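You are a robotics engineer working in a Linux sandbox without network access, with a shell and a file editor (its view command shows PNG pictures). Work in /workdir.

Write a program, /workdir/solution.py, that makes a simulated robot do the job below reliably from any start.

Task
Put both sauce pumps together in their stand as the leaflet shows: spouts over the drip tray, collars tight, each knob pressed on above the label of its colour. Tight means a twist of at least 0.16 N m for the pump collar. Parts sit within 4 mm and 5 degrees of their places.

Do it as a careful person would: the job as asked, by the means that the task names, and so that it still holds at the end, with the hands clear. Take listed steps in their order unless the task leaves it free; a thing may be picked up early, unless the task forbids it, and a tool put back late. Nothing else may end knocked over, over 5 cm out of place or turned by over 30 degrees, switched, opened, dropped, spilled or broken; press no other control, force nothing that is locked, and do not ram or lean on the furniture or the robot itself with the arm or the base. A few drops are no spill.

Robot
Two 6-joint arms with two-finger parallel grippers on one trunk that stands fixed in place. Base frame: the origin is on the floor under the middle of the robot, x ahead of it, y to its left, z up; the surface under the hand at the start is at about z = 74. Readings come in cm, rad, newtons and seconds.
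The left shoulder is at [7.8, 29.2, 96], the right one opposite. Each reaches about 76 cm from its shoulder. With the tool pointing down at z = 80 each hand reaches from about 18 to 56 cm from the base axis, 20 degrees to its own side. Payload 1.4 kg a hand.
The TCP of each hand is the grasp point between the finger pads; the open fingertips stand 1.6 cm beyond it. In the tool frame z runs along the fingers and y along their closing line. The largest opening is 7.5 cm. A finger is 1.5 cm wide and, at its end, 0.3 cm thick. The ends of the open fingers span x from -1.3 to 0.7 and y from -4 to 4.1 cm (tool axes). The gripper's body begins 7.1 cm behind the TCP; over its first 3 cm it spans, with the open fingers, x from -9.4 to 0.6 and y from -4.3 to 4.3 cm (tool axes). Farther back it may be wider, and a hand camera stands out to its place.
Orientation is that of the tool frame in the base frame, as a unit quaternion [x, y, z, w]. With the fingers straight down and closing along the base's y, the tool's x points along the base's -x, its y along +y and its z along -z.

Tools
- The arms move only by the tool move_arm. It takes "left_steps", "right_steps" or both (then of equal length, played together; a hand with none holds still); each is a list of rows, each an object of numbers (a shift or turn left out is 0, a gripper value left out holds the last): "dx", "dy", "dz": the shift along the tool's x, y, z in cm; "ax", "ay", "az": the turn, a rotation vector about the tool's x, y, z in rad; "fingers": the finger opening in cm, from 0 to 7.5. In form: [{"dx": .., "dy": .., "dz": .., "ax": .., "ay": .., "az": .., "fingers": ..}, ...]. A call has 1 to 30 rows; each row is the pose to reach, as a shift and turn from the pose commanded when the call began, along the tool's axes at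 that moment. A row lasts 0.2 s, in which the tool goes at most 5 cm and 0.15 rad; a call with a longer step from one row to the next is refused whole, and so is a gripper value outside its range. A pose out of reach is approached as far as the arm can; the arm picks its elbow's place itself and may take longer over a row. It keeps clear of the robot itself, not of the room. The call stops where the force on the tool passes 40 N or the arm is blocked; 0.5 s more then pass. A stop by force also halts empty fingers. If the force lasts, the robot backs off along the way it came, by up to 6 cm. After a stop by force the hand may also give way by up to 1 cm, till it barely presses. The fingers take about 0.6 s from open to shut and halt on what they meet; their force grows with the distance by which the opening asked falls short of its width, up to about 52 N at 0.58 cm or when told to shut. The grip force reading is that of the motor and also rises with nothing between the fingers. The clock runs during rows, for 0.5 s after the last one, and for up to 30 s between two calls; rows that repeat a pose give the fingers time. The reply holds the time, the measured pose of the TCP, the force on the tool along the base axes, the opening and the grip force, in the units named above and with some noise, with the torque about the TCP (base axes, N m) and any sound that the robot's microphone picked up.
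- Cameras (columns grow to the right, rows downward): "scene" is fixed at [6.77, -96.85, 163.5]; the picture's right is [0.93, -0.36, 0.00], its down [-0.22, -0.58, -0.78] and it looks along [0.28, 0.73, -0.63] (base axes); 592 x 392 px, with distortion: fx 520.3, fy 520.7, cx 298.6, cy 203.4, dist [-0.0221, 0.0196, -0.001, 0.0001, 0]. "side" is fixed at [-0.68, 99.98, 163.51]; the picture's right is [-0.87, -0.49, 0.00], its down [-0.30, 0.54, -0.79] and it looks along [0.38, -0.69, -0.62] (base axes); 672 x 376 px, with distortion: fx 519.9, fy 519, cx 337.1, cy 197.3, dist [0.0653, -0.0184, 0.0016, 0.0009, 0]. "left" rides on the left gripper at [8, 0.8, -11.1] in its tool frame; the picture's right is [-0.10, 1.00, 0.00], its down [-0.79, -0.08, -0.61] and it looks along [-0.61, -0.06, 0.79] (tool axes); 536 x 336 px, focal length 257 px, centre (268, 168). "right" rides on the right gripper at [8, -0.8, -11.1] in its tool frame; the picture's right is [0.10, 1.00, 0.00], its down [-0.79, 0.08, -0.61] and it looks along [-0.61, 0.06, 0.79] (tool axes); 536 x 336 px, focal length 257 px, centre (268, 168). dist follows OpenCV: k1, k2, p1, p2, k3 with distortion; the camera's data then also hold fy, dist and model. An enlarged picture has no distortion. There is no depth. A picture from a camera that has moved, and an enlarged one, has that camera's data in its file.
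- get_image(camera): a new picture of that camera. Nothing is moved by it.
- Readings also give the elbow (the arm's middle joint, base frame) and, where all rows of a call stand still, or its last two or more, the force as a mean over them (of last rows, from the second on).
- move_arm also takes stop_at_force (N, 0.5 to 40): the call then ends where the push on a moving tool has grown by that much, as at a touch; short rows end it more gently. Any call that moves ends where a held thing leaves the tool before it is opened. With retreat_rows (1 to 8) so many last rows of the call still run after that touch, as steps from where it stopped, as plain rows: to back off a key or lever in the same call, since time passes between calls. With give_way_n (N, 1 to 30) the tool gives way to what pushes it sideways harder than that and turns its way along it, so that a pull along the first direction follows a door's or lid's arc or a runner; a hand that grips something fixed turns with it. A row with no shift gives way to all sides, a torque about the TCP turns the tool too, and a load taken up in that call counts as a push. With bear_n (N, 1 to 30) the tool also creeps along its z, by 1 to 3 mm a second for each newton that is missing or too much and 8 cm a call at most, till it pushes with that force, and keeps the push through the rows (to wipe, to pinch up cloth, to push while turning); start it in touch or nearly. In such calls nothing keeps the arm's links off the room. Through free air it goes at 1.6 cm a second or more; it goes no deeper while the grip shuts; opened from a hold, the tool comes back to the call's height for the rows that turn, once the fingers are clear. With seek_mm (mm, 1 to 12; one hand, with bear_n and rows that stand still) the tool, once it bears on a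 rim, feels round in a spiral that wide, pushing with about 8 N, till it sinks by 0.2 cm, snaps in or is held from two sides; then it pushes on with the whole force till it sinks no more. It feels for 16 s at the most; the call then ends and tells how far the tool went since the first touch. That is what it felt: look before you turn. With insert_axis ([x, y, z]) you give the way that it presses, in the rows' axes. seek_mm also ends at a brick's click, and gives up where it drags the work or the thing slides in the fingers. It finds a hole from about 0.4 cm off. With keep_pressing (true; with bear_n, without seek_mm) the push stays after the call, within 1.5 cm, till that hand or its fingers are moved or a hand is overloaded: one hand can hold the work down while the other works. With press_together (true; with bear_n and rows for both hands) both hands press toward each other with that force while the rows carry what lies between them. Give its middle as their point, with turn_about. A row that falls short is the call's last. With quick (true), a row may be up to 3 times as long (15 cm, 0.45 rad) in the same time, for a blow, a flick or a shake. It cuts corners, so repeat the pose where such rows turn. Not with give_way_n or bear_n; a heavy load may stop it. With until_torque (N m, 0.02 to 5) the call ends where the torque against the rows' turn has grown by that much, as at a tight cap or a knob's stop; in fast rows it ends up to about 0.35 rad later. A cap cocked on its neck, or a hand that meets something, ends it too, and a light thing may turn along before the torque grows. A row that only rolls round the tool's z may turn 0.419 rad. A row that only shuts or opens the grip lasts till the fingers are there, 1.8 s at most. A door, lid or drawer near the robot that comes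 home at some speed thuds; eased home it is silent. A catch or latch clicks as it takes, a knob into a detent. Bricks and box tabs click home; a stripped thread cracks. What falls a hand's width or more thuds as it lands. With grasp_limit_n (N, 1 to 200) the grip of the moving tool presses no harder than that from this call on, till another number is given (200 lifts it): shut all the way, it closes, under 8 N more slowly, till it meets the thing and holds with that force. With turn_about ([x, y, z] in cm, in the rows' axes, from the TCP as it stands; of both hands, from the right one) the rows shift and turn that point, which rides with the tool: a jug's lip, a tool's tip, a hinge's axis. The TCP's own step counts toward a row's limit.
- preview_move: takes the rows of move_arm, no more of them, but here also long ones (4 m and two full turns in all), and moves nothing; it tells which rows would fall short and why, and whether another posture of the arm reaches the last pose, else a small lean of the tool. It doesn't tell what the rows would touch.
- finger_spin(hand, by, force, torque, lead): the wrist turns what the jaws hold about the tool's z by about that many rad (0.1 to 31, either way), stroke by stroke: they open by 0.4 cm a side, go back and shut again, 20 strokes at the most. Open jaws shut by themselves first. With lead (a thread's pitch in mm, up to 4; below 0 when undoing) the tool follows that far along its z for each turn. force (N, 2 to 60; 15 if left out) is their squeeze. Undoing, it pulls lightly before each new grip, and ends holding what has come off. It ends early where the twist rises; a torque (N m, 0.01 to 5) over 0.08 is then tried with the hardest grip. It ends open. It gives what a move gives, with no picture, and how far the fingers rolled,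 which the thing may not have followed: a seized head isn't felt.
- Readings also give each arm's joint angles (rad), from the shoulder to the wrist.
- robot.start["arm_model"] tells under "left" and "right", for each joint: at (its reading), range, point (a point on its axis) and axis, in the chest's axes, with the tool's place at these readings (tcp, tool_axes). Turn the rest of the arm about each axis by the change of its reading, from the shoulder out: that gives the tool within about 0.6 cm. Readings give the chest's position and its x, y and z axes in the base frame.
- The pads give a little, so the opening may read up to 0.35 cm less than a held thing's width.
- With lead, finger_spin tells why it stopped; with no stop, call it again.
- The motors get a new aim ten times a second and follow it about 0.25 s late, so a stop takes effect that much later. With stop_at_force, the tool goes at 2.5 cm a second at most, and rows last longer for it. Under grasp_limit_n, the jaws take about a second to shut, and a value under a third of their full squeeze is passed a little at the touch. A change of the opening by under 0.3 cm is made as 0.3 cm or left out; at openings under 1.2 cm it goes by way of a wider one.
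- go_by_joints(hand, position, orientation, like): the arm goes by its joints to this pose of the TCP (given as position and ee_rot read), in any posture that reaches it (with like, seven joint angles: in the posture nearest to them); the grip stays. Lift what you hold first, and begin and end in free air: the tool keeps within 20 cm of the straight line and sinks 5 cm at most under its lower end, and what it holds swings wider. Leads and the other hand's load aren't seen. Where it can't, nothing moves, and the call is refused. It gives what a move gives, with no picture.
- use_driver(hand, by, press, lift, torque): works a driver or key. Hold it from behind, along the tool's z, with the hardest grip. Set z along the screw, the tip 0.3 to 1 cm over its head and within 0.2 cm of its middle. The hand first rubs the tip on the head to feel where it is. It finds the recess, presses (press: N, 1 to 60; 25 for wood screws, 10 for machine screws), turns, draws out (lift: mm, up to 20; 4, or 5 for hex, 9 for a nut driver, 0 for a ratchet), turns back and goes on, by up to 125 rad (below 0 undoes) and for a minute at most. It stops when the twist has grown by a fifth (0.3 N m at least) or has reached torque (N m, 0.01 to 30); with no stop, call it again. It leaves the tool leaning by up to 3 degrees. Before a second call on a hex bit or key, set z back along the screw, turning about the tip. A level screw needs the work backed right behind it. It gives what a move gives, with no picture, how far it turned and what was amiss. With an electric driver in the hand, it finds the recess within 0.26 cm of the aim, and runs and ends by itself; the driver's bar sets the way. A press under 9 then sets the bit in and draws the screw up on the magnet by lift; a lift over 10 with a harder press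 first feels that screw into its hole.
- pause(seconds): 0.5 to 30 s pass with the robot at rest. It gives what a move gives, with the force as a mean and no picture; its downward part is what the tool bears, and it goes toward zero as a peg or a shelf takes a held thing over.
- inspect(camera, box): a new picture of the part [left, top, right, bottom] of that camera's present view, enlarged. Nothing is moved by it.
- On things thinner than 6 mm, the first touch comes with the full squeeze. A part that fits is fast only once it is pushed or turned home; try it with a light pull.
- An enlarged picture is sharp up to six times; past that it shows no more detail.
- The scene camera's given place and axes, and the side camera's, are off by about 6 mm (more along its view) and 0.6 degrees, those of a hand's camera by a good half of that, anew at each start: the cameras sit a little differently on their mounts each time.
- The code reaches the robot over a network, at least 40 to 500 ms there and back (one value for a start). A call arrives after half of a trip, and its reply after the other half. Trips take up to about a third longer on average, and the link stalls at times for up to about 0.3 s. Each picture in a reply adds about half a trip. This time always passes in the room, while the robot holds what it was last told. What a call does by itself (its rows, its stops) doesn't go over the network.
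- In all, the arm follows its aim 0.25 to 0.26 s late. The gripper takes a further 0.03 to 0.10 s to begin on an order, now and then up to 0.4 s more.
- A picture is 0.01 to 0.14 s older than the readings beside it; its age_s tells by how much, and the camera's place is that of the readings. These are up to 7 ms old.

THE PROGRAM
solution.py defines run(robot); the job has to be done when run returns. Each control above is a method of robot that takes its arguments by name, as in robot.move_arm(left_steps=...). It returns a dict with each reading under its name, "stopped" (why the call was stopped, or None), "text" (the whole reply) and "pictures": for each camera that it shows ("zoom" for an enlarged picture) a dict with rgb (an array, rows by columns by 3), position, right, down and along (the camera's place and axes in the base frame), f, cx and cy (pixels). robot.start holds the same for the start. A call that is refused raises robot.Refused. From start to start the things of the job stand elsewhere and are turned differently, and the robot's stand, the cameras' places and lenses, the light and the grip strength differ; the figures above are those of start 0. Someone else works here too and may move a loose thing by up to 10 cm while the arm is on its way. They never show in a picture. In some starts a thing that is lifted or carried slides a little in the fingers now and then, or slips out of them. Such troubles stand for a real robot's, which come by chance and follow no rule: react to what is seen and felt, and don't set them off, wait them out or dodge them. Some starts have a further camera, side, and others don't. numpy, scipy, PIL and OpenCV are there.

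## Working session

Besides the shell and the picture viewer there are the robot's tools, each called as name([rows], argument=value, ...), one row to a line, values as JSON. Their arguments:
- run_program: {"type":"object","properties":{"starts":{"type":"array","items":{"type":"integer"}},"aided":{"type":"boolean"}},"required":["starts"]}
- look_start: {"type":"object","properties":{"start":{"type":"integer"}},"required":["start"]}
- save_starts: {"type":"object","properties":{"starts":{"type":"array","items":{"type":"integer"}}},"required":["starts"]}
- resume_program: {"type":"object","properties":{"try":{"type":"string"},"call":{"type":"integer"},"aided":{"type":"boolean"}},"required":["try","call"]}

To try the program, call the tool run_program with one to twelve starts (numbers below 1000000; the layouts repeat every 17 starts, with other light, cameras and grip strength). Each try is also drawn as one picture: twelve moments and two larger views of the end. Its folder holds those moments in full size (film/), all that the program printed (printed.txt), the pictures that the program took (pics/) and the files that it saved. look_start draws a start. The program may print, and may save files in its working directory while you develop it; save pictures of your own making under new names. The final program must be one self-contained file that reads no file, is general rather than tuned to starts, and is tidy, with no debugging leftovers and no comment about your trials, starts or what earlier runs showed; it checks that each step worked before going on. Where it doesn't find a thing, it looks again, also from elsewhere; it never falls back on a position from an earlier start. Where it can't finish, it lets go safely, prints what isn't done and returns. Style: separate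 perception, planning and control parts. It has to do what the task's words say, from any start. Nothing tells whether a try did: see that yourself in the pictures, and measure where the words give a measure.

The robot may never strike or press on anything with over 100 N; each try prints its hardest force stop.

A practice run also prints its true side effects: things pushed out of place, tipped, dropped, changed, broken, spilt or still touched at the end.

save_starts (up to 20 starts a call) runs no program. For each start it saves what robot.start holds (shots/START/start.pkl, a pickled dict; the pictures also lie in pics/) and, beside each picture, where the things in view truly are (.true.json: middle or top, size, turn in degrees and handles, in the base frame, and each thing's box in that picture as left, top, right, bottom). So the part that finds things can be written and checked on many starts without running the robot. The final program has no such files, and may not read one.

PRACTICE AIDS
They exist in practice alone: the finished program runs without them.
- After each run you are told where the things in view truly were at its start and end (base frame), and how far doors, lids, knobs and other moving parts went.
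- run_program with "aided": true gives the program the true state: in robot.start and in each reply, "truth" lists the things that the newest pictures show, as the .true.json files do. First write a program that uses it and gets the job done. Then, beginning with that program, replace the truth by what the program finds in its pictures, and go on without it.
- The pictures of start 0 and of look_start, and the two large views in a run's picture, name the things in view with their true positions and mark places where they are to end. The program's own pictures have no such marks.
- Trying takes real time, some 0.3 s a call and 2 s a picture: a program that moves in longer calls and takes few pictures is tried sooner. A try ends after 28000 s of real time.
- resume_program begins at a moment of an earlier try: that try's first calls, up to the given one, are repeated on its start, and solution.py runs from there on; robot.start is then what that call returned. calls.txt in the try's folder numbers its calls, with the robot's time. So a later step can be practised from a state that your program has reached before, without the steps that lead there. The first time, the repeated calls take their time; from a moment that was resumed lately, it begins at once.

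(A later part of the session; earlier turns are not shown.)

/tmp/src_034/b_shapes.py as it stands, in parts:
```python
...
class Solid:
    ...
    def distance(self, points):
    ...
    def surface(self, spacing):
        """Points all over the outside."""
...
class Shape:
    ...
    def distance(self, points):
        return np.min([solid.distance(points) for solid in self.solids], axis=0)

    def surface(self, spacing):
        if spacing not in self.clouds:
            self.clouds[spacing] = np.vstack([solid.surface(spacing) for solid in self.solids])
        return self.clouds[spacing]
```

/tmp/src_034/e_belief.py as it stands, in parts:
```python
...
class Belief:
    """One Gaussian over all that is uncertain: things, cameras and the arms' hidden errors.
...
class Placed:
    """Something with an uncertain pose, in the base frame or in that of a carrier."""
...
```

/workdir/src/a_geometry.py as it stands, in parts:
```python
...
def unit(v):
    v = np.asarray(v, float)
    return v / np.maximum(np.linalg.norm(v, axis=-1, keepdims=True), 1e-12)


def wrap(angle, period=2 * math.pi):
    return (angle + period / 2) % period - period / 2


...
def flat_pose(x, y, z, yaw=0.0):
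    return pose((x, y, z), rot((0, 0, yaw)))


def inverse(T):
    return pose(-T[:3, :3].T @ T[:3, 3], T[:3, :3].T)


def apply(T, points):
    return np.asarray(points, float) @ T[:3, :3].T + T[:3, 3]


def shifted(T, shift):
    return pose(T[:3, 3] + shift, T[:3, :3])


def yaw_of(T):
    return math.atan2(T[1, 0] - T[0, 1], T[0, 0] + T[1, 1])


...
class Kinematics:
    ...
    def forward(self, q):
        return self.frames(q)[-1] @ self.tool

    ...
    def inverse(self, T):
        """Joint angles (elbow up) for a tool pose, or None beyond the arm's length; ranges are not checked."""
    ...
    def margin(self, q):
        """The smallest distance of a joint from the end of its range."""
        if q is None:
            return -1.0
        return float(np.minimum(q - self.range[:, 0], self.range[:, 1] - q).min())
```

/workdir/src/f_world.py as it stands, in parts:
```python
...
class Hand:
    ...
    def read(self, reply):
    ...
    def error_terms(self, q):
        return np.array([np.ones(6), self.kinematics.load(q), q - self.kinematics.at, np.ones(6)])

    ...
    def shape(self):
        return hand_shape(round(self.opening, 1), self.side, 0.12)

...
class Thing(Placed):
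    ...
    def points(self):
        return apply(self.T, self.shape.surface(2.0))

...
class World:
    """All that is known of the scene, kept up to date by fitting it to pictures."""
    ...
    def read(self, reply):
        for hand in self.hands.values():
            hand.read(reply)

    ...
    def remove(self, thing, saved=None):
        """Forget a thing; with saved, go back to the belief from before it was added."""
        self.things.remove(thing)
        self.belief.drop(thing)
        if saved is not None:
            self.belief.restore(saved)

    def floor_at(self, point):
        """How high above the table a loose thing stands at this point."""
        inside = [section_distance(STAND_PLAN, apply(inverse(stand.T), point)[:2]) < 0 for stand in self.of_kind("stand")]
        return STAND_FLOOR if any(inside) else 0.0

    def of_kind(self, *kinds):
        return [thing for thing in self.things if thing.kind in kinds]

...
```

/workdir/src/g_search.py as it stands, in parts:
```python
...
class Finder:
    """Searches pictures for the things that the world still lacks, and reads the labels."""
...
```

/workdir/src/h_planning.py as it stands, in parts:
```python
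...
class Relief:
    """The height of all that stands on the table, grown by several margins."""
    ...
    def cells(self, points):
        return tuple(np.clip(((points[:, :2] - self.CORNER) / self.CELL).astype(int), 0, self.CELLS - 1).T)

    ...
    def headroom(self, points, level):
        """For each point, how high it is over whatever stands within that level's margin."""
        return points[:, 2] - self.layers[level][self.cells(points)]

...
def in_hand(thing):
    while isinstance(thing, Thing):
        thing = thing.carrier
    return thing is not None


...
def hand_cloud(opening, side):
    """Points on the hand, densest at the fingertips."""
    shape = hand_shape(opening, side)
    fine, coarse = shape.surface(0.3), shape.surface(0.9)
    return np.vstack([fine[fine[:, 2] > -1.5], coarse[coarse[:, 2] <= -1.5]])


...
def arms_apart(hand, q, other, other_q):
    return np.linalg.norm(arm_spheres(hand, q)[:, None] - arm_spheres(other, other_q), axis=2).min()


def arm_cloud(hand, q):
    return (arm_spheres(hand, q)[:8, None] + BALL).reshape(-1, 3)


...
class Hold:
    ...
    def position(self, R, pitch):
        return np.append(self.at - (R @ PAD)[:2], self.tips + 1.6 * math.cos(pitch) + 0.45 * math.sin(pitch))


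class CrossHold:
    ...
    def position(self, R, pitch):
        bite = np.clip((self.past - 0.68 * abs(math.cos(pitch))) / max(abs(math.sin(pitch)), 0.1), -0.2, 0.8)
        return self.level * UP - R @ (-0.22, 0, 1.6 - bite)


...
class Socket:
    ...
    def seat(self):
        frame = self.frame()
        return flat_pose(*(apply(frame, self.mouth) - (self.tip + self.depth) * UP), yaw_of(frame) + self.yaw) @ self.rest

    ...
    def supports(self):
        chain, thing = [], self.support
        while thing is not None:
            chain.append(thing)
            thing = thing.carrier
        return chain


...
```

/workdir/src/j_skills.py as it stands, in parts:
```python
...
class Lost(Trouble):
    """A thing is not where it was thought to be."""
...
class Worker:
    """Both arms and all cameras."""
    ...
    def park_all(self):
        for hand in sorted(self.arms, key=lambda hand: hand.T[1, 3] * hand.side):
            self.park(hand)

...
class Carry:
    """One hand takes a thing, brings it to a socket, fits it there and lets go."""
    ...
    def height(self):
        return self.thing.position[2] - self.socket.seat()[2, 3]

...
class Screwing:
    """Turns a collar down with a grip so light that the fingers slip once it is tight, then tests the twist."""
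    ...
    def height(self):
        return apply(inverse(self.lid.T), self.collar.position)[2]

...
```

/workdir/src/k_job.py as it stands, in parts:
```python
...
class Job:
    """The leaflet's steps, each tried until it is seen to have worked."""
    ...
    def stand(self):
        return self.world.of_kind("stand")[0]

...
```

View /tmp/m.png

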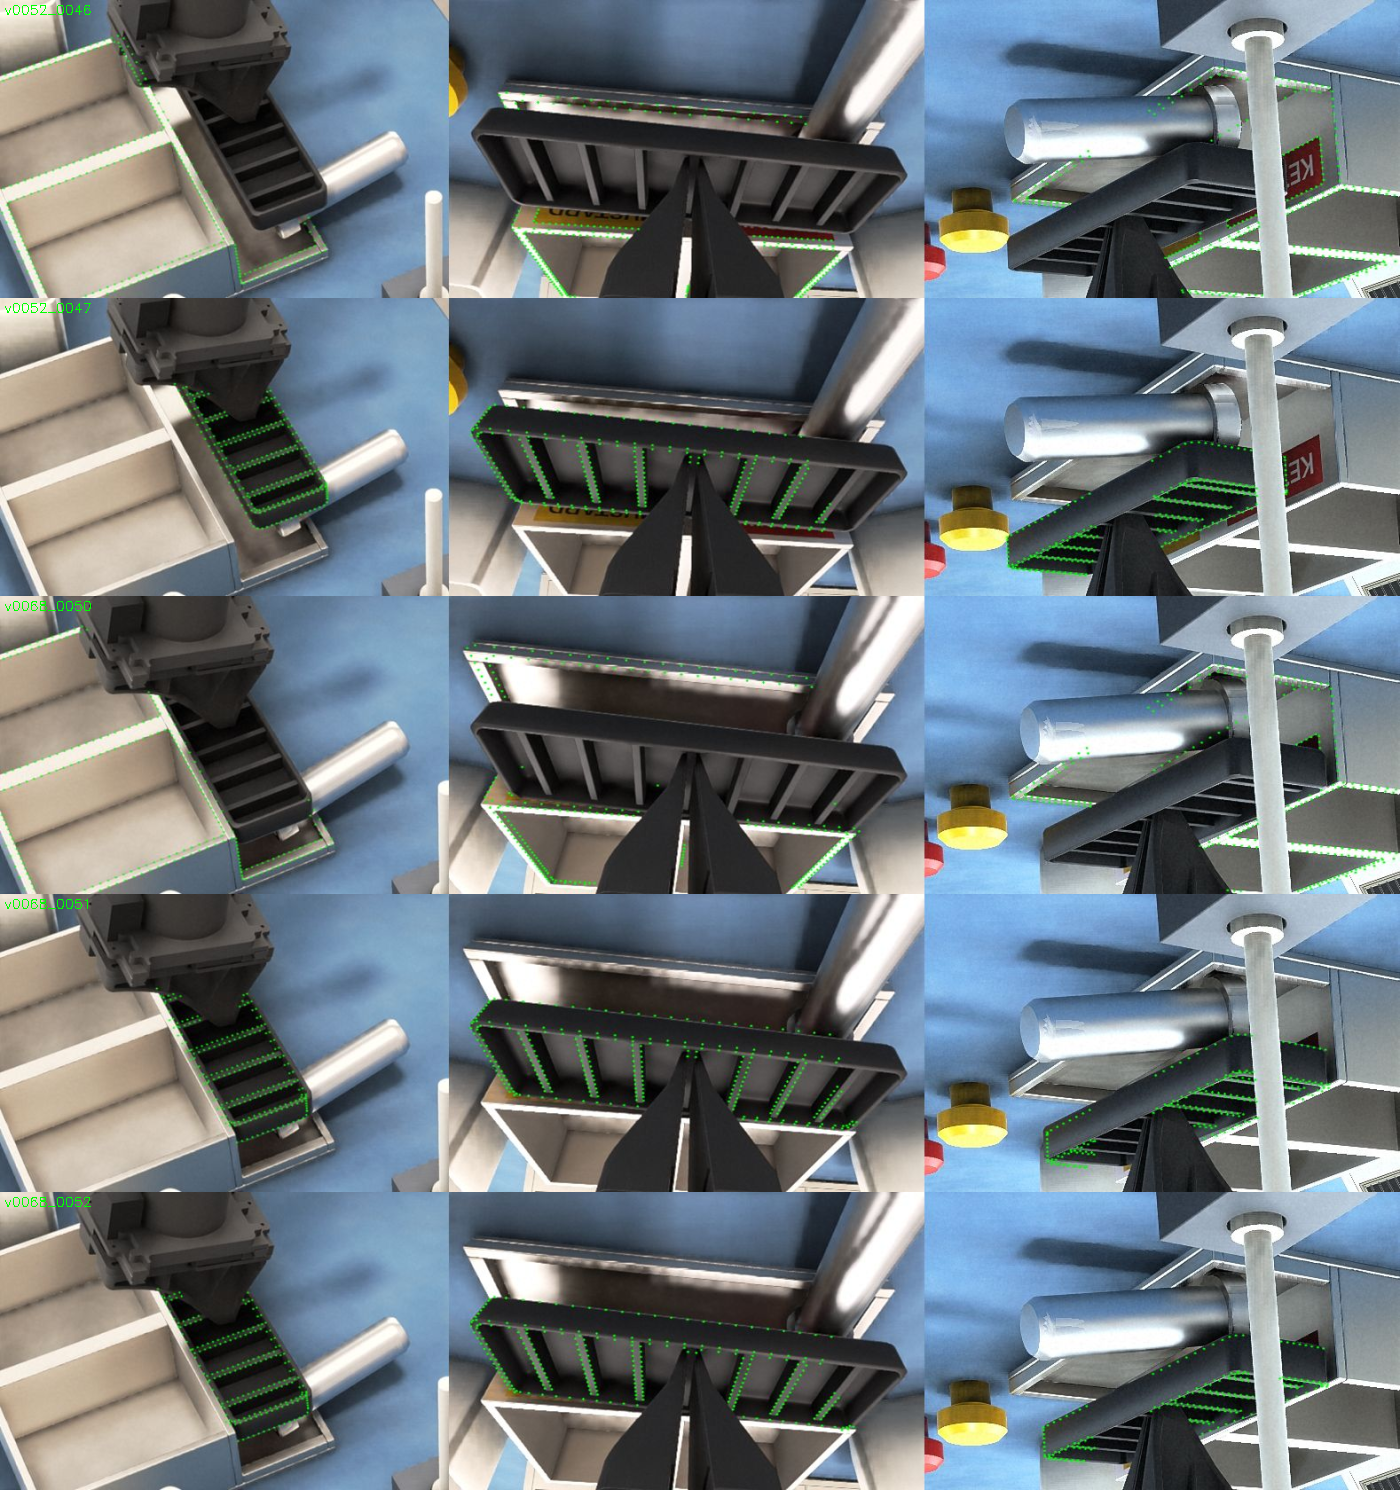

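```bash
cd /workdir; cat src/f_world.py
```

```text
from c_parts import *  # build:drop
from e_belief import *  # build:drop

# ---------------------------------------------------------------- perception: the world

HANDS = {"left": 1, "right": -1}
OPEN = 7.5


class Hand:
    """Where a hand truly is, from its readings and the arm's hidden errors.

    The errors are: the place of the base, and for each joint an offset, a sag under load, a gain and some play.
    """

    PLAY = np.array([0.001, 0.0013, 0.0013, 0.001, 0.001, 0.001])
    SIGMAS = np.concatenate([[0.9, 0.6, 0.2, 0.006, 0.01, 0.005], [0.008, 0.008, 0.008, 0.04, 0.035, 0.055],
                             [0, 0.0007, 0.0007, 0.01, 0.01, 0.01], [0.003] * 6, PLAY])

    def __init__(self, belief, name, start):
        self.belief, self.name, self.side = belief, name, HANDS[name]
        self.kinematics = Kinematics(start["arm_model"][name], start["chest position"], start["chest axes"])
        self.value, self.q, self.opening = np.zeros(30), None, OPEN
        belief.add(self, self.SIGMAS)
        self.read(start)

    def read(self, reply):
        q = np.array(reply[self.name + "_joint angles"], float)[Kinematics.MOVING]
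        if self.q is not None:
            kept = np.concatenate([np.ones(24), np.exp(-np.abs(q - self.q) / 0.03)])
            self.value = self.value * kept
            self.belief.redefine(self, self.belief.spread_over(self, np.diag(kept)), self.SIGMAS * np.sqrt(1.00001 - kept ** 2))
        self.q, self.opening, self.known = q, float(reply[self.name + "_opening"]), None
        self.nominal = self.kinematics.forward(q)
        self.rounding = pose(self.nominal[:3, :3].T @ (reply[self.name + "_position"] - self.nominal[:3, 3]))
        self.terms = self.error_terms(q)

    def error_terms(self, q):
        return np.array([np.ones(6), self.kinematics.load(q), q - self.kinematics.at, np.ones(6)])

    def base(self):
        at = pose(self.kinematics.base)
        return nudged(at, self.value[:6]) @ inverse(at)

    def true_joints(self, q, terms):
        return q + (self.value[6:].reshape(4, 6) * terms).sum(0)

    def pose_at(self, q):
        return self.base() @ self.kinematics.forward(self.true_joints(q, self.error_terms(q)))

    def joints_for(self, T):
        """The readings at which the hand truly has this pose; None if it is too far."""
        true = self.kinematics.inverse(inverse(self.base()) @ T)
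        return None if true is None else 2 * true - self.true_joints(true, self.error_terms(true))

    def rough_joints(self, T):
        """As joints_for, but quicker, for planning."""
        true = self.kinematics.inverse(inverse(self.base()) @ T)
        return None if true is None else true - self.value[6:12]

    def solved(self):
        if self.known is None or not np.array_equal(self.known[0], self.value):
            q, base = self.true_joints(self.q, self.terms), self.base()
            points, axes, T = self.kinematics.joints_in_space(q)
            points, axes = apply(base, points), axes @ base[:3, :3].T
            self.known = self.value.copy(), base @ T @ self.rounding, np.vstack([np.cross(points, axes).T, axes.T]), points
        return self.known[1:]

    @property
    def T(self):
        return self.solved()[0]

    @property
    def shape(self):
        return hand_shape(round(self.opening, 1), self.side, 0.12)

    def nudge(self, change):
        self.value = self.value + change

    def twist(self):
        joints = self.solved()[1]
        return self.belief.spread_over(self, np.hstack([twist_about(self.kinematics.base)] + [joints * t for t in self.terms]))

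    def links(self, q=None):
        """The arm, roughly, in the base frame: as it is, or as it would be at the readings q."""
        T, _, p = self.solved() if q is None else self.kinematics.joints_in_space(q)[::-1]
        wrist, lens = apply(T, self.kinematics.wrist_in_tool), apply(T, LENS + [0.6, 0.8 * self.side, -1.6])
        return Body(Shape([rod(p[0], p[1] + UP, 5, ""), rod(p[1], p[2], 4.5, ""), rod(p[2] + 3 * UP, p[3], 5, ""),
                           rod(p[3], wrist, 4.2, ""), rod(wrist, 2.2 * p[4] - 1.2 * wrist, 3.6, ""),
                           rod(lens, lens + UP, 1.2, "")]), np.eye(4))


class Body:
    def __init__(self, shape, T):
        self.shape, self.T = shape, T


class Thing(Placed):
    def __init__(self, belief, kind, T, sigmas):
        super().__init__(belief, T, sigmas)
        self.kind, self.shape, self.colour = kind, SHAPES[kind], None

    def points(self):
        return apply(self.T, self.shape.surface(2.0))

    def shows_yaw(self):
        return self.shape.period > 0 or abs(self.T[2, 2]) < 0.99


class Camera(Placed):
    def __init__(self, belief, name, data, hand=None):
        picture = Picture(data)
        self.name, self.f, self.centre, self.size = name, picture.f, picture.centre, picture.size
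        if hand is None:
            super().__init__(belief, picture.stated, [0.7] * 3 + [0.009] * 3)
        else:
            self.mount = inverse(hand.nominal @ hand.rounding) @ picture.stated
            super().__init__(belief, self.mount, [0.2] * 3 + [0.005] * 3, hand)
            self.jolt(self.T, [0.15, 0.15, 0.5, 0, 0, 0])

    def frame(self, points=None, most=6.0):
        """The box of the picture that holds these points, or None if they are out of view."""
        if points is None:
            return [0.0, 0.0, *map(float, self.size)]
        local = apply(inverse(self.T), points)
        local = local[local[:, 2] > 2]
        pixels = self.centre + 0.5 + self.f * local[:, :2] / local[:, 2:]
        if np.all((pixels > 0) & (pixels < self.size), axis=1).sum() < 0.25 * len(points):
            return None
        low, high = np.maximum(pixels.min(0), 0), np.minimum(pixels.max(0), self.size)
        half = self.size / 2 * np.clip((1.1 * (high - low) / self.size).max(), 1 / most, 1)
        middle = np.clip((low + high) / 2, half, self.size - half)
        return [float(v) for v in np.clip(np.concatenate([middle - half, middle + half]), 0, np.tile(self.size, 2))]


class World:
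    """All that is known of the scene, kept up to date by fitting it to pictures."""

    def __init__(self, robot):
        self.robot, self.belief = robot, Belief()
        self.hands = {name: Hand(self.belief, name, robot.start) for name in HANDS}
        self.cameras = {name: Camera(self.belief, name, data, self.hands.get(name))
                        for name, data in robot.start["pictures"].items()}
        self.things, self.ground = [], None

    def read(self, reply):
        for hand in self.hands.values():
            hand.read(reply)

    def add(self, kind, T, sigmas):
        self.things.append(Thing(self.belief, kind, T, sigmas))
        return self.things[-1]

    def remove(self, thing, saved=None):
        """Forget a thing; with saved, go back to the belief from before it was added."""
        self.things.remove(thing)
        self.belief.drop(thing)
        if saved is not None:
            self.belief.restore(saved)

    def floor_at(self, point):
        """How high above the table a loose thing stands at this point."""
        inside = [section_distance(STAND_PLAN, apply(inverse(stand.T), point)[:2]) < 0 for stand in self.of_kind("stand")]
        return STAND_FLOOR if any(inside) else 0.0

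    def of_kind(self, *kinds):
        return [thing for thing in self.things if thing.kind in kinds]

    def is_taken(self, shape, T, besides=None):
        """Whether a thing at T would be inside one that is known."""
        points = apply(T, shape.surface(1.5))
        near = [t for t in self.things if t is not besides and np.linalg.norm(t.position - T[:3, 3]) < 2 * (t.shape.radius + shape.radius)]
        return any(t.shape is shape and np.linalg.norm(t.position - T[:3, 3]) < 2
                   or np.mean(t.shape.distance(apply(inverse(t.T), points)) < -0.05) > 0.12 for t in near)

    def blockers(self):
        return self.things + list(self.hands.values()) + [hand.links() for hand in self.hands.values()]

    def share_in_sight(self, thing, views):
        """How much of the thing's outline the best of these views has clear of other things."""
        blockers = [(body.shape, body.T) for body in self.blockers() if body is not thing]
        outlines = [Outline(picture, camera.T, thing.shape, thing.T, blockers) for camera, picture in views.items()]
        return max((len(outline) / max(outline.unblocked, 1) for outline in outlines), default=0)

    def picture(self, camera, box):
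        picture = Picture(self.robot.inspect(camera=camera.name, box=box)["pictures"]["zoom"])
        hand = camera.carrier
        if hand is not None:
            hand.rounding, hand.known = inverse(hand.nominal) @ picture.stated @ inverse(camera.mount), None
        return picture

    def views(self, points, cameras=None):
        """Close pictures of these points, from each camera that has them in view."""
        boxes = {camera: camera.frame(points) for camera in cameras or self.cameras.values()}
        return {camera: self.picture(camera, box) for camera, box in boxes.items() if box is not None}

    def align(self, views, things, widest=200.0):
        alignment = Alignment(self.belief, views, things, self.blockers()).run(widest)
        good = alignment.score > 0.3 and alignment.surprise < 6 + len(views)
        self.note(alignment, good)  # build:drop
        if good:
            alignment.accept()
        else:
            alignment.reject()
            alignment.score, alignment.support = 0.0, dict.fromkeys(alignment.support, 0.0)
        return alignment

    def fit(self, views, things, widest=200.0):
        """Fit the belief to the views; returns, for each thing in sight, how well its edges were met."""
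        return self.align(views, things, widest).support

    def refit(self, views, things, loosen, enough=0.68):
        """Fit things that may have moved; loosen(scale) widens the belief by so many times what is usual.

        A wider guess doubts the arms too, and counts only where it explains the views clearly better.
        """
        before, outcomes = self.belief.save(), []
        for k, scale in enumerate((1, 3, 8)):
            self.belief.restore(before)
            loosen(scale)
            for hand in self.hands.values():
                self.belief.loosen(hand, (scale - 1) * np.concatenate([0.02 * Hand.SIGMAS[:24], 0.5 * Hand.PLAY]))
            alignment = self.align(views, things)
            outcomes.append((alignment.score - 0.05 * k, self.belief.save(), alignment.support))
            if min(alignment.support.values(), default=1) > enough:
                break
        _, after, support = max(outcomes, key=lambda outcome: outcome[0])
        self.belief.restore(after)
        return support

    def note(self, alignment, good):  # build:drop
        pass  # build:drop

    def find_fingers(self, hand):
        """Fit the hand's camera to its own open fingers."""
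        views = self.views(apply(hand.T, [(0, y, z) for y in (-6, 6) for z in (-3.5, 3.5)]), [self.cameras[hand.name]])
        alignment = Alignment(self.belief, views, [Rider(finger_edges(hand.opening), hand)], []).run()
        self.note(alignment, alignment.score > 0.6)  # build:drop
        if alignment.score > 0.6:
            alignment.accept()
        else:
            alignment.reject()


class Rider:
    """A shape that is fixed to a hand."""

    def __init__(self, shape, hand):
        self.shape, self.hand, self.twist = shape, hand, hand.twist

    @property
    def T(self):
        return self.hand.T
```

```bash
cd /workdir && sed -n 1,150p src/e_belief.py; grep -n "def \|^class " src/b_shapes.py; sed -n '/^class Shape/,$p' src/b_shapes.py | head -90
```

```text
from d_vision import *  # build:drop

# ---------------------------------------------------------------- perception: the joint estimate


def twist_about(origin, axes=np.eye(3)):
    """From a shift and a turn about origin (along axes) to a twist about the base frame's origin."""
    lever = np.cross(origin, axes.T).T
    return np.block([[axes, lever], [np.zeros((3, 3)), axes]])


def nudged(T, change):
    return pose(T[:3, 3] + change[:3], rot(change[3:]) @ T[:3, :3])


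class Belief:
    """One Gaussian over all that is uncertain: things, cameras and the arms' hidden errors.

    A member has a value and a method nudge(change); its error has a slot in the covariance.
    """

    def __init__(self):
        self.slots, self.cov = {}, np.zeros((0, 0))
        self.random = np.random.default_rng(0)

    def add(self, member, sigmas):
        n, m = len(self.cov), len(sigmas)
        self.slots[member] = slice(n, n + m)
        self.cov = np.pad(self.cov, (0, m))
        self.loosen(member, sigmas)

    def drop(self, member):
        slot = self.slots.pop(member)
        size = slot.stop - slot.start
        self.cov = np.delete(np.delete(self.cov, slot, 0), slot, 1)
        self.slots = {m: s if s.start < slot.start else slice(s.start - size, s.stop - size) for m, s in self.slots.items()}

    def loosen(self, member, sigmas):
        slot = self.slots[member]
        self.cov[slot, slot] += np.diag(np.square(sigmas))

    def redefine(self, member, matrix, sigmas):
        """The member's error becomes matrix times the present errors, plus fresh noise."""
        slot = self.slots[member]
        rows = matrix @ self.cov
        self.cov[slot, :], self.cov[:, slot] = rows, rows.T
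        self.cov[slot, slot] = rows @ matrix.T
        self.loosen(member, sigmas)

    def forget(self, member, sigmas):
        self.redefine(member, np.zeros((len(sigmas), len(self.cov))), sigmas)

    def spread_over(self, member, block):
        matrix = np.zeros((len(block), len(self.cov)))
        matrix[:, self.slots[member]] = block
        return matrix

    def save(self):
        return {member: member.value.copy() for member in self.slots}, self.cov.copy()

    def restore(self, saved, change=None):
        values, cov = saved
        self.cov = cov.copy()
        for member, slot in self.slots.items():
            member.value = values[member].copy()
            if change is not None and change[slot].any():
                member.nudge(change[slot])

    def measure(self, matrix, residual, sigmas):
        """Take in that matrix times the errors was found to be residual."""
        gain = np.linalg.solve(matrix @ self.cov @ matrix.T + np.diag(np.square(sigmas)), matrix @ self.cov).T
        self.restore(self.save(), gain @ residual)
        self.cov -= gain @ matrix @ self.cov
        self.cov = (self.cov + self.cov.T) / 2


class Placed:
    """Something with an uncertain pose, in the base frame or in that of a carrier."""

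    def __init__(self, belief, T, sigmas, carrier=None):
        self.belief, self.value, self.carrier = belief, T.copy(), carrier
        belief.add(self, sigmas)

    @property
    def T(self):
        return self.value if self.carrier is None else self.carrier.T @ self.value

    @property
    def position(self):
        return self.T[:3, 3]

    def nudge(self, change):
        self.value = nudged(self.value, change)

    def twist(self):
        """How the errors in the belief move it."""
        if self.carrier is None:
            return self.belief.spread_over(self, twist_about(self.position))
        return self.carrier.twist() + self.belief.spread_over(self, twist_about(self.position, self.carrier.T[:3, :3]))

    def jolt(self, frame, sigmas):
        """It may have shifted along, and turned about, the axes of frame."""
        slot, axes = self.belief.slots[self], np.eye(3) if self.carrier is None else self.carrier.T[:3, :3]
        root = np.linalg.solve(twist_about(self.position, axes), twist_about(frame[:3, 3], frame[:3, :3])) * sigmas
        self.belief.cov[slot, slot] += root @ root.T

    def motion_in(self, other, frame):
        """How the errors move it against another member (None: the room), along and about the axes of frame."""
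        twist = self.twist() if other is None else self.twist() - other.twist()
        return np.linalg.solve(twist_about(frame[:3, 3], frame[:3, :3]), twist)

    def doubt(self, other, frame):
        motion = self.motion_in(other, frame)
        return np.sqrt(np.maximum(((motion @ self.belief.cov) * motion).sum(1), 0))

    def hand_to(self, carrier, sigmas):
        """Let it ride with another carrier (None: the room) from where it is now."""
        T, twist = self.T, self.twist()
        frame = np.eye(4) if carrier is None else carrier.T
        if carrier is not None:
            twist = twist - carrier.twist()
        self.value, self.carrier = inverse(frame) @ T, carrier
        self.belief.redefine(self, np.linalg.solve(twist_about(T[:3, 3], frame[:3, :3]), twist), sigmas)


class Alignment:
    """Fits the belief to the edges of some things in several views (a picture for each camera) at once."""

    MODEL_ERROR = 0.025
    SPREADS = (16, 8, 4, 2, 1)

    def __init__(self, belief, views, things, blockers):
        self.belief, self.views, self.blockers = belief, views, blockers
        self.things = list(things)
        self.prior = belief.save()
        self.change = np.zeros(len(belief.cov))
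        self.trace()
        self.met, self.support, self.surprise, self.score = {}, {}, 0.0, 0.0

    def trace(self):
        around = [(b, b.shape, b.T) for b in self.blockers]
        traced = {(camera, t): Outline(picture, camera.T, t.shape, t.T, [(s, T) for b, s, T in around if b is not t])
                  for camera, picture in self.views.items() for t in self.things}
        self.outlines = {key: outline for key, outline in traced.items() if len(outline) >= 6}

    def move_to(self, change):
        self.change = change
        self.belief.restore(self.prior, change)
        for (camera, thing), outline in self.outlines.items():
            outline.project(inverse(camera.T) @ thing.T)
8:def disc(radius, x=0.0, y=0.0):
13:def rect(x0, x1, y0, y1, corner=0.0):
17:def centred(length, width, corner=0.0):
21:def section_distance(section, xy):
27:def section_lines(section, z):
46:def section_ring(section, spacing):
56:def straight_line(start, end):
62:class Solid:
69:    def __init__(self, low, z0, z1, high=None, hole=None, lines="bts", frame=None):
84:    def placed(self, runs):
87:    def corners(self, section, z):
91:    def creases(self):
101:    def limbs(self, eye):
121:    def blocks(self, eye, points):
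134:    def distance(self, points):
143:    def surface(self, spacing):
158:def rod(start, end, radius, lines="s"):
165:class Shape:
168:    def __init__(self, solids, marks=(), period=2 * math.pi):
176:    def outline(self, eye):
185:    def hides(self, eye, points):
196:    def distance(self, points):
199:    def surface(self, spacing):
class Shape:
    """Solids in a thing's own frame: the origin in the middle of its foot, z up."""

    def __init__(self, solids, marks=(), period=2 * math.pi):
        self.solids, self.period, self.clouds = solids, period, {}
        self.creases = [run for solid in solids for run in solid.creases()] + list(marks)
        middles = np.array([s.middle for s in solids])
        self.middles, self.radii = middles, np.array([s.radius for s in solids])
        self.middle = (middles.max(0) + middles.min(0)) / 2
        self.radius = float((np.linalg.norm(middles - self.middle, axis=1) + self.radii).max())

    def outline(self, eye):
        """Points, tangents, run numbers and spacing of the edges, hidden ones included."""
        runs = self.creases + [run for solid in self.solids for run in solid.limbs(eye)]
        number = np.repeat(np.arange(len(runs)), [len(p) for p, _ in runs])
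        points = np.vstack([p for p, _ in runs])
        first = np.searchsorted(number, np.arange(len(runs)))
        spacing = np.linalg.norm(points[first + 1] - points[first], axis=1)
        return points, np.vstack([t for _, t in runs]), number, spacing[number]

    def hides(self, eye, points):
        hidden = np.zeros(len(points), bool)
        rays = unit(points - eye)
        toward = self.middles - eye
        near = (toward ** 2).sum(1) - (rays @ toward.T) ** 2 < self.radii ** 2
        for solid, candidates in zip(self.solids, near.T):
            index = np.flatnonzero(candidates & ~hidden)
            if len(index):
                hidden[index] = solid.blocks(eye, points[index])
        return hidden

    def distance(self, points):
        return np.min([solid.distance(points) for solid in self.solids], axis=0)

    def surface(self, spacing):
        if spacing not in self.clouds:
            self.clouds[spacing] = np.vstack([solid.surface(spacing) for solid in self.solids])
        return self.clouds[spacing]
```

```bash
cd /workdir && cat > dev/mock.py <<'EOF'
"""offline kinematic mock of the whole job, with a collision audit.  usage: mock.py FIRST LAST [outlier rate] [v]"""
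import os; os.environ.setdefault('OPENBLAS_NUM_THREADS','1')
import sys,glob,pickle,time,traceback; sys.path[:0]=['/workdir/src','/workdir/dev']
from k_job import *
cv2.setNumThreads(1); np.set_printoptions(precision=1,suppress=True,linewidth=250)
STATES=sorted(p for r in('034','036','038') for p in glob.glob(f'/workdir/runs/{r}_start*/state_*_explored.pkl'))
def load(path):
    job,n=pickle.load(open(path,'rb')); job.failed=[]; job.finder.__dict__.setdefault('strays',{}); job.worker.__dict__.setdefault('snapped',set())
    for t in job.world.things: t.shape=SHAPES[t.kind]
    for h in job.world.hands.values(): h.rounding=np.eye(4); h.known=None
    return job
class C: width=0; phase=''; events={}; log=[]; rng=None; job=None; last={}; touch=(); verbose=False; moves=0; person=0.04; rows=0
def say(*a):
    C.log.append(' '.join(map(str,a)))
    if C.verbose: print(C.log[-1])
Arm.STIFFNESS=np.full(6,1e9); Arm.TREMOR=np.full(6,1e-9); Arm.SLACK=np.zeros(6); Screwing.LEAD=1.6
Arm.shiver=lambda s,c,strength=1:np.array(c)
nothing=lambda *a,**k:None
Belief.measure=Belief.redefine=Placed.jolt=nothing
def hand_to(s,carrier,sigmas=None):
    T=s.T; s.value,s.carrier=inverse(np.eye(4) if carrier is None else carrier.T)@T,carrier
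Placed.hand_to=hand_to; Placed.doubt=lambda *a:np.zeros(6); Placed.motion_in=lambda *a:np.zeros((6,6))
World.views=World.fit=World.refit=lambda *a,**k:{}
def event(what,d):
    key=(C.phase,what)
    if d<C.events.get(key,9): C.events[key]=d
def audit(arm):
    hand,w=arm.hand,arm.world; T=hand.T
    if hand in C.last and gap(C.last[hand][0],T)[0]<.3 and gap(C.last[hand][0],T)[1]<.03 and abs(C.last[hand][1]-hand.opening)<.2: return
    C.last[hand]=T,hand.opening
    held=[t for t in w.things if t.carrier is hand]; cloud=apply(T,hand_cloud(round(hand.opening*5)/5,hand.side))
    movers=[('hand',cloud[cloud[:,2]<TABLE+19]),('arm',arm_cloud(hand,hand.q))]+[('held '+t.kind,apply(t.T,t.shape.surface(.5))) for t in held]
    for name,pts in movers:
        if not len(pts): continue
        if name=='hand' and pts[:,2].min()<TABLE+.05: event('hand-table',pts[:,2].min()-TABLE)
        d=C.clutter.headroom(pts,0).min()
        if d<0: event(name+'-clutter',d)
        for t in w.things:
            if t in held or (name[:4]=='held' and t in C.touch): continue
            near=pts[np.linalg.norm(pts-apply(t.T,t.shape.middle),axis=1)<t.shape.radius+.5]
            if name=='hand' and t is C.target: near=near[apply(inverse(T),near)[:,2]<-3.5] if C.closing else near
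            if len(near):
                d=t.shape.distance(apply(inverse(t.T),near)).min()
                if d<(0 if t is C.target else .08): event(f'{name}-{t.kind}'+'*'*(t is C.target),d)
    other=C.job.worker.other(hand); d=arms_apart(hand,hand.q,other,other.q)
    if d<9.5: event('arms',d-10)
def send(s,commands,fingers=None,**options):
    hand=s.hand
    for q in commands:
        q=np.array(q); d,a=gap(hand.kinematics.forward(hand.q),hand.kinematics.forward(q)); C.rows+=1
        if d>5 or a>.15: event('long row',-max(d/5,a/.15))
        if hand.kinematics.margin(q)<-.001: event('joint limit',hand.kinematics.margin(q))
        q0,o0=hand.q,hand.opening; o1=o0 if fingers is None else o0+np.clip(max(fingers,C.width if 'grasp_limit_n' in options else 0)-o0,-2.5,2.5)
        if fingers is not None and 'grasp_limit_n' in options: C.closing=True
        for u in np.linspace(0,1,2+int(d/1.2))[1:]:
            hand.q=q0+u*(q-q0); hand.opening=float(o0+u*(o1-o0)); hand.nominal=hand.kinematics.forward(hand.q); hand.terms=hand.error_terms(hand.q); hand.known=None
            audit(s)
        if fingers and 'grasp_limit_n' in options and o1>C.width+.5: C.closing=False
        s.command=q
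    s.reply={'stopped':None,s.hand.name+'_wrist_torque':[0,0,0]}
    return True
Arm.send=send; Arm.push=lambda *a:True; Arm.learn=nothing
Arm.wrench=lambda s,at:np.array([0,0,0,0,0,-.4*(C.screw.height()<Screwing.HOME+.05)])
def wrap_method(cls,name,before=None,after=None):
    f=getattr(cls,name)
    def g(s,*a,**k):
        old=C.phase; C.phase=f'{getattr(getattr(s,"thing",None),"kind","")}.{name}'
        if before: before(s,*a)
        try: r=f(s,*a,**k)
        finally: C.phase=old
        if after: after(s,*a)
        return r
    setattr(cls,name,g)
def b_take(s): C.width=s.grasp.hold.width; C.target=s.thing; C.touch=s.world.of_kind('rack')*(s.thing.kind=='plunger')+s.world.of_kind('stand')*bool(s.world.floor_at(s.thing.position))
def b_insert(s): C.touch=s.socket.supports()+[t for t in s.world.things if t.carrier in s.socket.supports() and t.kind in('barrel','collar','plunger')]
def b_bring(s): C.touch=list(C.touch)+[s.socket.support]*bool(s.socket.tip)
def b_screw(s,*a): C.width=s.hold.width; C.target=s.collar; C.screw=s
for n,b in(('take',b_take),('bring',b_bring),('insert',b_insert),('let_go',None)): wrap_method(Carry,n,b)
for n in('approach','grip','leave','stroke'): wrap_method(Screwing,n,b_screw)
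wrap_method(Worker,'park')
def b_pull(s,thing,pull): C.target=thing; C.width=0; C.closing=True; C.moves+=1; say('PULL',thing.kind,thing.position,pull.hand.name,pull.shift)
wrap_method(Worker,'draw_nearer',b_pull)
_sweep=Arm.sweep
def sweep(s,poses,force):
    if C.phase!='.draw_nearer': return _sweep(s,poses,force)
    t=C.target; T=t.T; t.hand_to(s.hand); C.touch=s.world.of_kind('stand')*bool(s.world.floor_at(t.position)); _sweep(s,poses,force); t.hand_to(None); C.pulled=t
    t.value=T; s.world.things.remove(t); C.hidden=t
Arm.sweep=sweep
_lose=Finder.lose
def lose(s,thing,*g):
    if thing not in s.world.things: s.world.things.append(thing)
    _lose(s,thing,*g)
Finder.lose=lose
_tool=Carry.tool; Carry.tool=lambda s,h,*a:_tool(s,max(h,0),*a)
def search(s,found):
    if found(): return
    s.park_all()
    for t,poses in list(s.finder.strays.items()):
        T=poses[0] if len(poses)>1 and C.hidden is t else poses[-1]
        s.world.add(t.kind,T,[.1]*6).colour=t.colour; del s.finder.strays[t]
Worker.search=search; C.hidden=None; C.closing=False; C.target=None
def fits(w,thing,T,others,gap_=.5):
    pts=apply(T,thing.shape.surface(.7)); floor=w.floor_at(T[:3,3])
    if (C.clutter.headroom(pts,2)<0).any() or not C.clutter.table[C.clutter.cells(pts)].all(): return False
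    for o in others:
        if o is thing or np.linalg.norm(o.position-T[:3,3])>o.shape.radius+thing.shape.radius+12: continue
        p=pts[pts[:,2]>TABLE+floor+.6] if o.kind=='stand' and floor else pts
        if o.shape.distance(apply(inverse(o.T),p)).min()<(.2 if o.kind=='stand' else gap_): return False
        if o.kind=='stand' and floor and o.shape.distance(apply(inverse(o.T),pts+.1*UP)).min()<0: return False
        if o.kind!='stand' and max(cv2.pointPolygonTest(cv2.convexHull(a[:,:2].astype(np.float32)),tuple(map(float,b[:2])),False) for a,b in((o.points(),T[:3,3]),(pts,o.position)))>0: return False
    return True
def find_again(s,thing):
    if thing.kind!='plunger' and thing.carrier is None and C.rng.random()<C.person:
        for _ in range(30):
            T=shifted(thing.T,np.append(C.rng.uniform(4,10)*unit(C.rng.normal(size=2)),0)); T[2,3]=TABLE
            if not s.world.floor_at(T[:3,3]) and reachable(T) and fits(s.world,thing,T,[t for t in s.world.things if not in_hand(t)],1.0):
                say('PERSON',thing.kind,thing.position,T[:3,3]); thing.value=T; C.person/=4; raise Lost(thing)
Worker.find_again=find_again; Worker.take_stock=nothing
def log(s,*a):
    if a[0]=='MOVE':
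        _,t,tr=a; S=tr.socket.seat(); C.moves+=1
        say('MOVE',t.kind,t.position.round(),round(np.degrees(yaw_of(t.T))),'cost %.1f'%tr.cost,tr.hand.name,'p',round(np.degrees(tr.pick.pitch)),'h',round(np.degrees(wrap(yaw_of(t.T)+tr.pick.heading))),round(np.degrees(wrap(yaw_of(S)+tr.place.heading))),'to',S[:3,3].round())
    elif a[0]=='TROUBLE':
        if 'not where it was' not in a[1]: C.events['TROUBLE',a[1]]=0
        say(*a,[f.name for f in traceback.extract_tb(sys.exc_info()[2])][2:])
Worker.log=log
def reachable(T): return 25<T[0,3]<80 and min(np.hypot(T[0,3]-7.8,T[1,3]-y) for y in(29.2,-29.2))<74.5
POOL=[]
def layout(seed,rate):
    rng=C.rng=np.random.default_rng(seed); job=load(STATES[seed%len(STATES)]); w=job.world; stand=job.stand
    if not POOL:
        for p in STATES:
            j=load(p); POOL.append({k:sorted((t.position-j.stand.position for t in j.world.of_kind(k)),key=lambda p:p[1]) for k in SUPPORTS})
    C.clutter=Relief(w,w.things); C.job=job; odd=[]
    if rate<0: return job,odd
    placed=w.of_kind('stand','rack','plunger')
    for kind in('tray','jar','lid','barrel','collar','knob'):
        for k,t in enumerate(w.of_kind(kind)):
            out=rng.random()<rate*dict(tray=.3,jar=.5,lid=1,barrel=3,collar=1.2,knob=1.2)[kind]
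            for n in range(3000):
                p=np.array([rng.uniform(-28,19),rng.uniform(-42,51),0]) if out or n>200 else POOL[rng.integers(len(POOL))][kind][k]+rng.normal(size=3)*1.5
                yaw=rng.uniform(-3.15,3.15) if kind!='tray' else rng.normal()*.3
                T=flat_pose(*(stand.position+p)[:2],TABLE,yaw); T[2,3]+=w.floor_at(T[:3,3])
                if reachable(T) and fits(w,t,T,placed,1.0): break
            t.value=T; placed.append(t)
            if out or n>200: odd.append(f'{kind}{T[:2,3].round()}')
    return job,odd
def trial(seed,rate=.05,verbose=False,then=None):
    t0=time.process_time(); C.events={}; C.log=[]; C.last={}; C.verbose=verbose; C.moves=C.rows=0; C.person=.04; C.phase=''
    job,odd=layout(seed,rate)
    for a in job.worker.arms.values(): a.bias=np.zeros(6); a.lead=np.zeros(6); a.command=a.hand.q.copy()
    try: (then or Job.steps)(job); result='ok'
    except Trouble as e: result='FAIL '+str(e)
    except Exception: result='CRASH '+traceback.format_exc()[-600:]
    ev=' '.join(f'{p}:{w}({d:.2f})' for (p,w),d in C.events.items())
    print(seed,result,'stand',job.stand.position[:2].round(),'moves',C.moves,'t%.0f'%(time.process_time()-t0),' '.join(odd),'|',ev,flush=True)
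    return job
if __name__=='__main__':
    a,b=int(sys.argv[1]),int(sys.argv[2]); rate=float(sys.argv[3]) if len(sys.argv)>3 else .05
    if len(sys.argv)>4 or b-a==1:
        for s in range(a,b): trial(s,rate,True)
    else:
        import multiprocessing as mp
        with mp.Pool(2) as pool: list(pool.imap_unordered(functools.partial(lambda_:=trial,rate=rate),range(a,b))) if 0 else [r.wait() for r in [pool.apply_async(eval,(f'__import__("sys").modules["__main__"].trial({s},{rate}) and 0',)) for s in range(a,b)]]
EOF
time timeout 300 python3 dev/mock.py 0 1 -1
```

```text
MOVE tray [ 40. -11.  74.] 15 cost 2.8 right p 34 h 15 0 to [47.  2. 74.]
MOVE jar [62. 17. 74.] 175 cost 2.4 left p 38 h -5 0 to [56.  7. 74.]
MOVE jar [ 54. -19.  74.] -4 cost 2.5 right p 42 h -4 0 to [56. -4. 74.]
MOVE lid [55. 35. 74.] 58 cost 2.6 left p 38 h 48 -10 to [56.  7. 82.]
PERSON lid [54.6 34.8 74. ] [50.5 27.5 74. ]
TROUBLE the lid is not where it was ['advance', 'move', 'run', 'g', 'take', 'hover', 'find_again']
MOVE lid [51. 27. 74.] 58 cost 2.7 left p 34 h 18 -40 to [56.  7. 82.]
MOVE lid [ 64. -32.  74.] -1 cost 2.5 right p 46 h 19 20 to [56. -4. 82.]
PERSON lid [ 63.8 -32.2  74. ] [ 59.5 -34.7  74. ]
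TROUBLE the lid is not where it was ['advance', 'move', 'run', 'g', 'take', 'hover', 'find_again']
MOVE lid [ 59. -35.  74.] -1 cost 2.5 right p 42 h 29 30 to [56. -4. 82.]
MOVE barrel [32. 27. 74.] 0 cost 3.7 left p 54 h 50 -10 to [57. -4. 76.]
MOVE barrel [34. 33. 74.] 0 cost 3.0 left p 46 h -40 -20 to [57.  7. 76.]
MOVE plunger [40. 20. 74.] 0 cost 3.1 right p 54 h 60 30 to [57. -4. 76.]
MOVE plunger [40. 31. 74.] 0 cost 2.6 left p 46 h 0 -30 to [57.  7. 76.]
MOVE collar [ 31. -16.  74.] 0 cost 2.9 left p 42 h -60 -30 to [57.  7. 84.]
MOVE collar [ 44. -31.  74.] 0 cost 2.9 right p 46 h 30 20 to [57. -4. 84.]
MOVE knob [ 32. -31.  74.] 0 cost 3.8 right p 50 h 60 40 to [57.  7. 88.]
MOVE knob [33.  8. 74.] 0 cost 2.5 right p 50 h 60 30 to [57. -4. 88.]
0 ok stand [56.  2.] moves 15 t25  | barrel.insert:hand-lid(0.06)
real	0m26.065s
user	0m25.775s
sys	0m0.131s
```

```bash
cd /workdir && python3 - <<'EOF'
import re
s=open('dev/mock.py').read()
i=s.index("        import multiprocessing as mp")
s=s[:i]+"""        import multiprocessing as mp
        with mp.Pool(2) as pool: list(pool.imap_unordered(quiet,[(s,rate) for s in range(a,b)]))
"""
s=s.replace("if __name__=='__main__':","def quiet(a): trial(*a)\nif __name__=='__main__':")
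open('dev/mock.py','w').write(s)
EOF
timeout 300 python3 -m cProfile -s cumtime dev/mock.py 1 2 -1 | grep -vE "^(MOVE|PERSON|TROUBLE)" | head -50 | cut -c1-140
```

```text
1 ok stand [56.  2.] moves 14 t33  | barrel.insert:hand-lid(0.05) .stroke:hand-lid(-0.14) .grip:hand-lid(-0.10)
         29464257 function calls (29365479 primitive calls) in 34.025 seconds

   Ordered by: cumulative time

   ncalls  tottime  percall  cumtime  percall filename:lineno(function)
    520/1    0.004    0.000   34.026   34.026 {built-in method builtins.exec}
        1    0.000    0.000   34.026   34.026 mock.py:1(<module>)
        1    0.000    0.000   33.536   33.536 mock.py:148(trial)
        1    0.000    0.000   33.507   33.507 k_job.py:40(steps)
       17    0.000    0.000   33.505    1.971 k_job.py:55(persist)
       14    0.000    0.000   28.040    2.003 k_job.py:118(fit)
       14    0.002    0.000   27.872    1.991 k_job.py:131(advance)
       14    0.001    0.000   16.531    1.181 h_planning.py:319(best_route)
       14    0.000    0.000   16.269    1.162 h_planning.py:305(best_chain)
       14    0.008    0.001   16.269    1.162 h_planning.py:289(best_transfer)
     1081    0.017    0.000   14.397    0.013 h_planning.py:185(options)
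    23068    0.150    0.000   14.377    0.001 h_planning.py:190(cost)
    23068    0.102    0.000   14.194    0.001 h_planning.py:162(grasp_cost)
   109/88    0.001    0.000   14.108    0.160 mock.py:66(g)
    50512    0.145    0.000   12.052    0.000 f_world.py:56(rough_joints)
       14    0.000    0.000   11.173    0.798 k_job.py:98(move)
       14    0.000    0.000   11.165    0.798 j_skills.py:182(run)
    51978    1.352    0.000   10.846    0.000 a_geometry.py:139(inverse)
    46172    0.033    0.000   10.701    0.000 h_planning.py:81(ease)
      266    0.049    0.000    9.942    0.037 mock.py:47(send)
      219    0.001    0.000    9.390    0.043 i_control.py:58(go)
     2649    0.747    0.000    8.603    0.003 mock.py:27(audit)
       41    0.002    0.000    8.139    0.199 i_control.py:94(travel)
   200862    2.324    0.000    7.669    0.000 numeric.py:1556(cross)
     7061    0.037    0.000    6.879    0.001 b_shapes.py:196(distance)
    39838    1.786    0.000    6.768    0.000 b_shapes.py:134(distance)
     1001    0.002    0.000    5.399    0.005 {built-in method builtins.all}
   602586    1.284    0.000    4.850    0.000 numeric.py:1482(moveaxis)
    58922    2.183    0.000    4.414    0.000 b_shapes.py:21(section_distance)
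      176    0.023    0.000    4.358    0.025 h_planning.py:149(grasps_for)
      800    0.001    0.000    4.009    0.005 h_planning.py:155(<lambda>)
     3002    0.003    0.000    4.007    0.001 h_planning.py:155(<genexpr>)
       14    0.001    0.000    4.006    0.286 j_skills.py:196(take)
        2    0.000    0.000    3.999    1.999 k_job.py:156(tighten)
       13    0.001    0.000    3.515    0.270 j_skills.py:260(bring)
    39148    1.109    0.000    3.444    0.000 a_geometry.py:109(frames)
    27377    0.391    0.000    3.304    0.000 a_geometry.py:121(joints_in_space)
   334808    3.301    0.000    3.301    0.000 {method 'reduce' of 'numpy.ufunc' objects}
      162    0.003    0.000    3.249    0.020 i_control.py:104(glide)
       41    0.010    0.000    3.147    0.077 h_planning.py:437(plan_path)
  1205178    1.910    0.000    3.001    0.000 numeric.py:1420(normalize_axis_tuple)
       14    0.001    0.000    2.851    0.204 j_skills.py:131(hover)
    17577    0.143    0.000    2.766    0.000 h_planning.py:63(arm_spheres)
        2    0.000    0.000    2.690    1.345 j_skills.py:441(tighten)
```

```bash
cd /workdir && sed -n 1,85p src/a_geometry.py; cat dev/edit.py
```

```text
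import contextlib
import functools
import itertools
import math

import cv2
import numpy as np
from scipy.optimize import least_squares
from scipy.spatial.transform import Rotation


# ---------------------------------------------------------------- geometry (cm, rad)

UP = np.array([0.0, 0.0, 1.0])


def unit(v):
    v = np.asarray(v, float)
    return v / np.maximum(np.linalg.norm(v, axis=-1, keepdims=True), 1e-12)


def wrap(angle, period=2 * math.pi):
    return (angle + period / 2) % period - period / 2


def rot(vector):
    return cv2.Rodrigues(np.asarray(vector, float))[0]


def rotvec(matrix):
    return Rotation.from_matrix(matrix[:3, :3]).as_rotvec()


def pose(position=(0, 0, 0), rotation=None):
    T = np.eye(4)
    T[:3, 3] = position
    if rotation is not None:
        T[:3, :3] = rotation
    return T


def flat_pose(x, y, z, yaw=0.0):
    return pose((x, y, z), rot((0, 0, yaw)))


def inverse(T):
    return pose(-T[:3, :3].T @ T[:3, 3], T[:3, :3].T)


def apply(T, points):
    return np.asarray(points, float) @ T[:3, :3].T + T[:3, 3]


def shifted(T, shift):
    return pose(T[:3, 3] + shift, T[:3, :3])


def yaw_of(T):
    return math.atan2(T[1, 0] - T[0, 1], T[0, 0] + T[1, 1])


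def tilt_of(T):
    return math.acos(min(1.0, max(-1.0, T[2, 2])))


def blend(A, B, s):
    turn = rotvec(B[:3, :3] @ A[:3, :3].T)
    return pose(A[:3, 3] + s * (B[:3, 3] - A[:3, 3]), rot(s * turn) @ A[:3, :3])


def gap(A, B):
    """Distance and angle between two poses."""
    return (float(np.linalg.norm(A[:3, 3] - B[:3, 3])),
            float(np.linalg.norm(rotvec(A[:3, :3].T @ B[:3, :3]))))


def tool_rotation(heading, pitch):
    """Jaws level, fingers leaning from straight down by pitch towards heading."""
    c, s = math.cos(pitch), math.sin(pitch)
    return rot((0, 0, heading)) @ np.array([[-c, 0, s], [0, 1, 0], [-s, 0, -c]])


class Kinematics:
    """Forward and inverse kinematics of one arm, from the robot's own arm model."""

def edit(p,*pairs):
    p='/workdir/'+p; s=open(p).read()
    for a,b in pairs:
        if isinstance(a,tuple):
            i=s.index(a[0]); j=s.index(a[1],i) if a[1] else len(s); s=s[:i]+b+s[j:]
        else:
            assert s.count(a)==1,(s.count(a),a); s=s.replace(a,b)
    open(p,'w').write(s)
```

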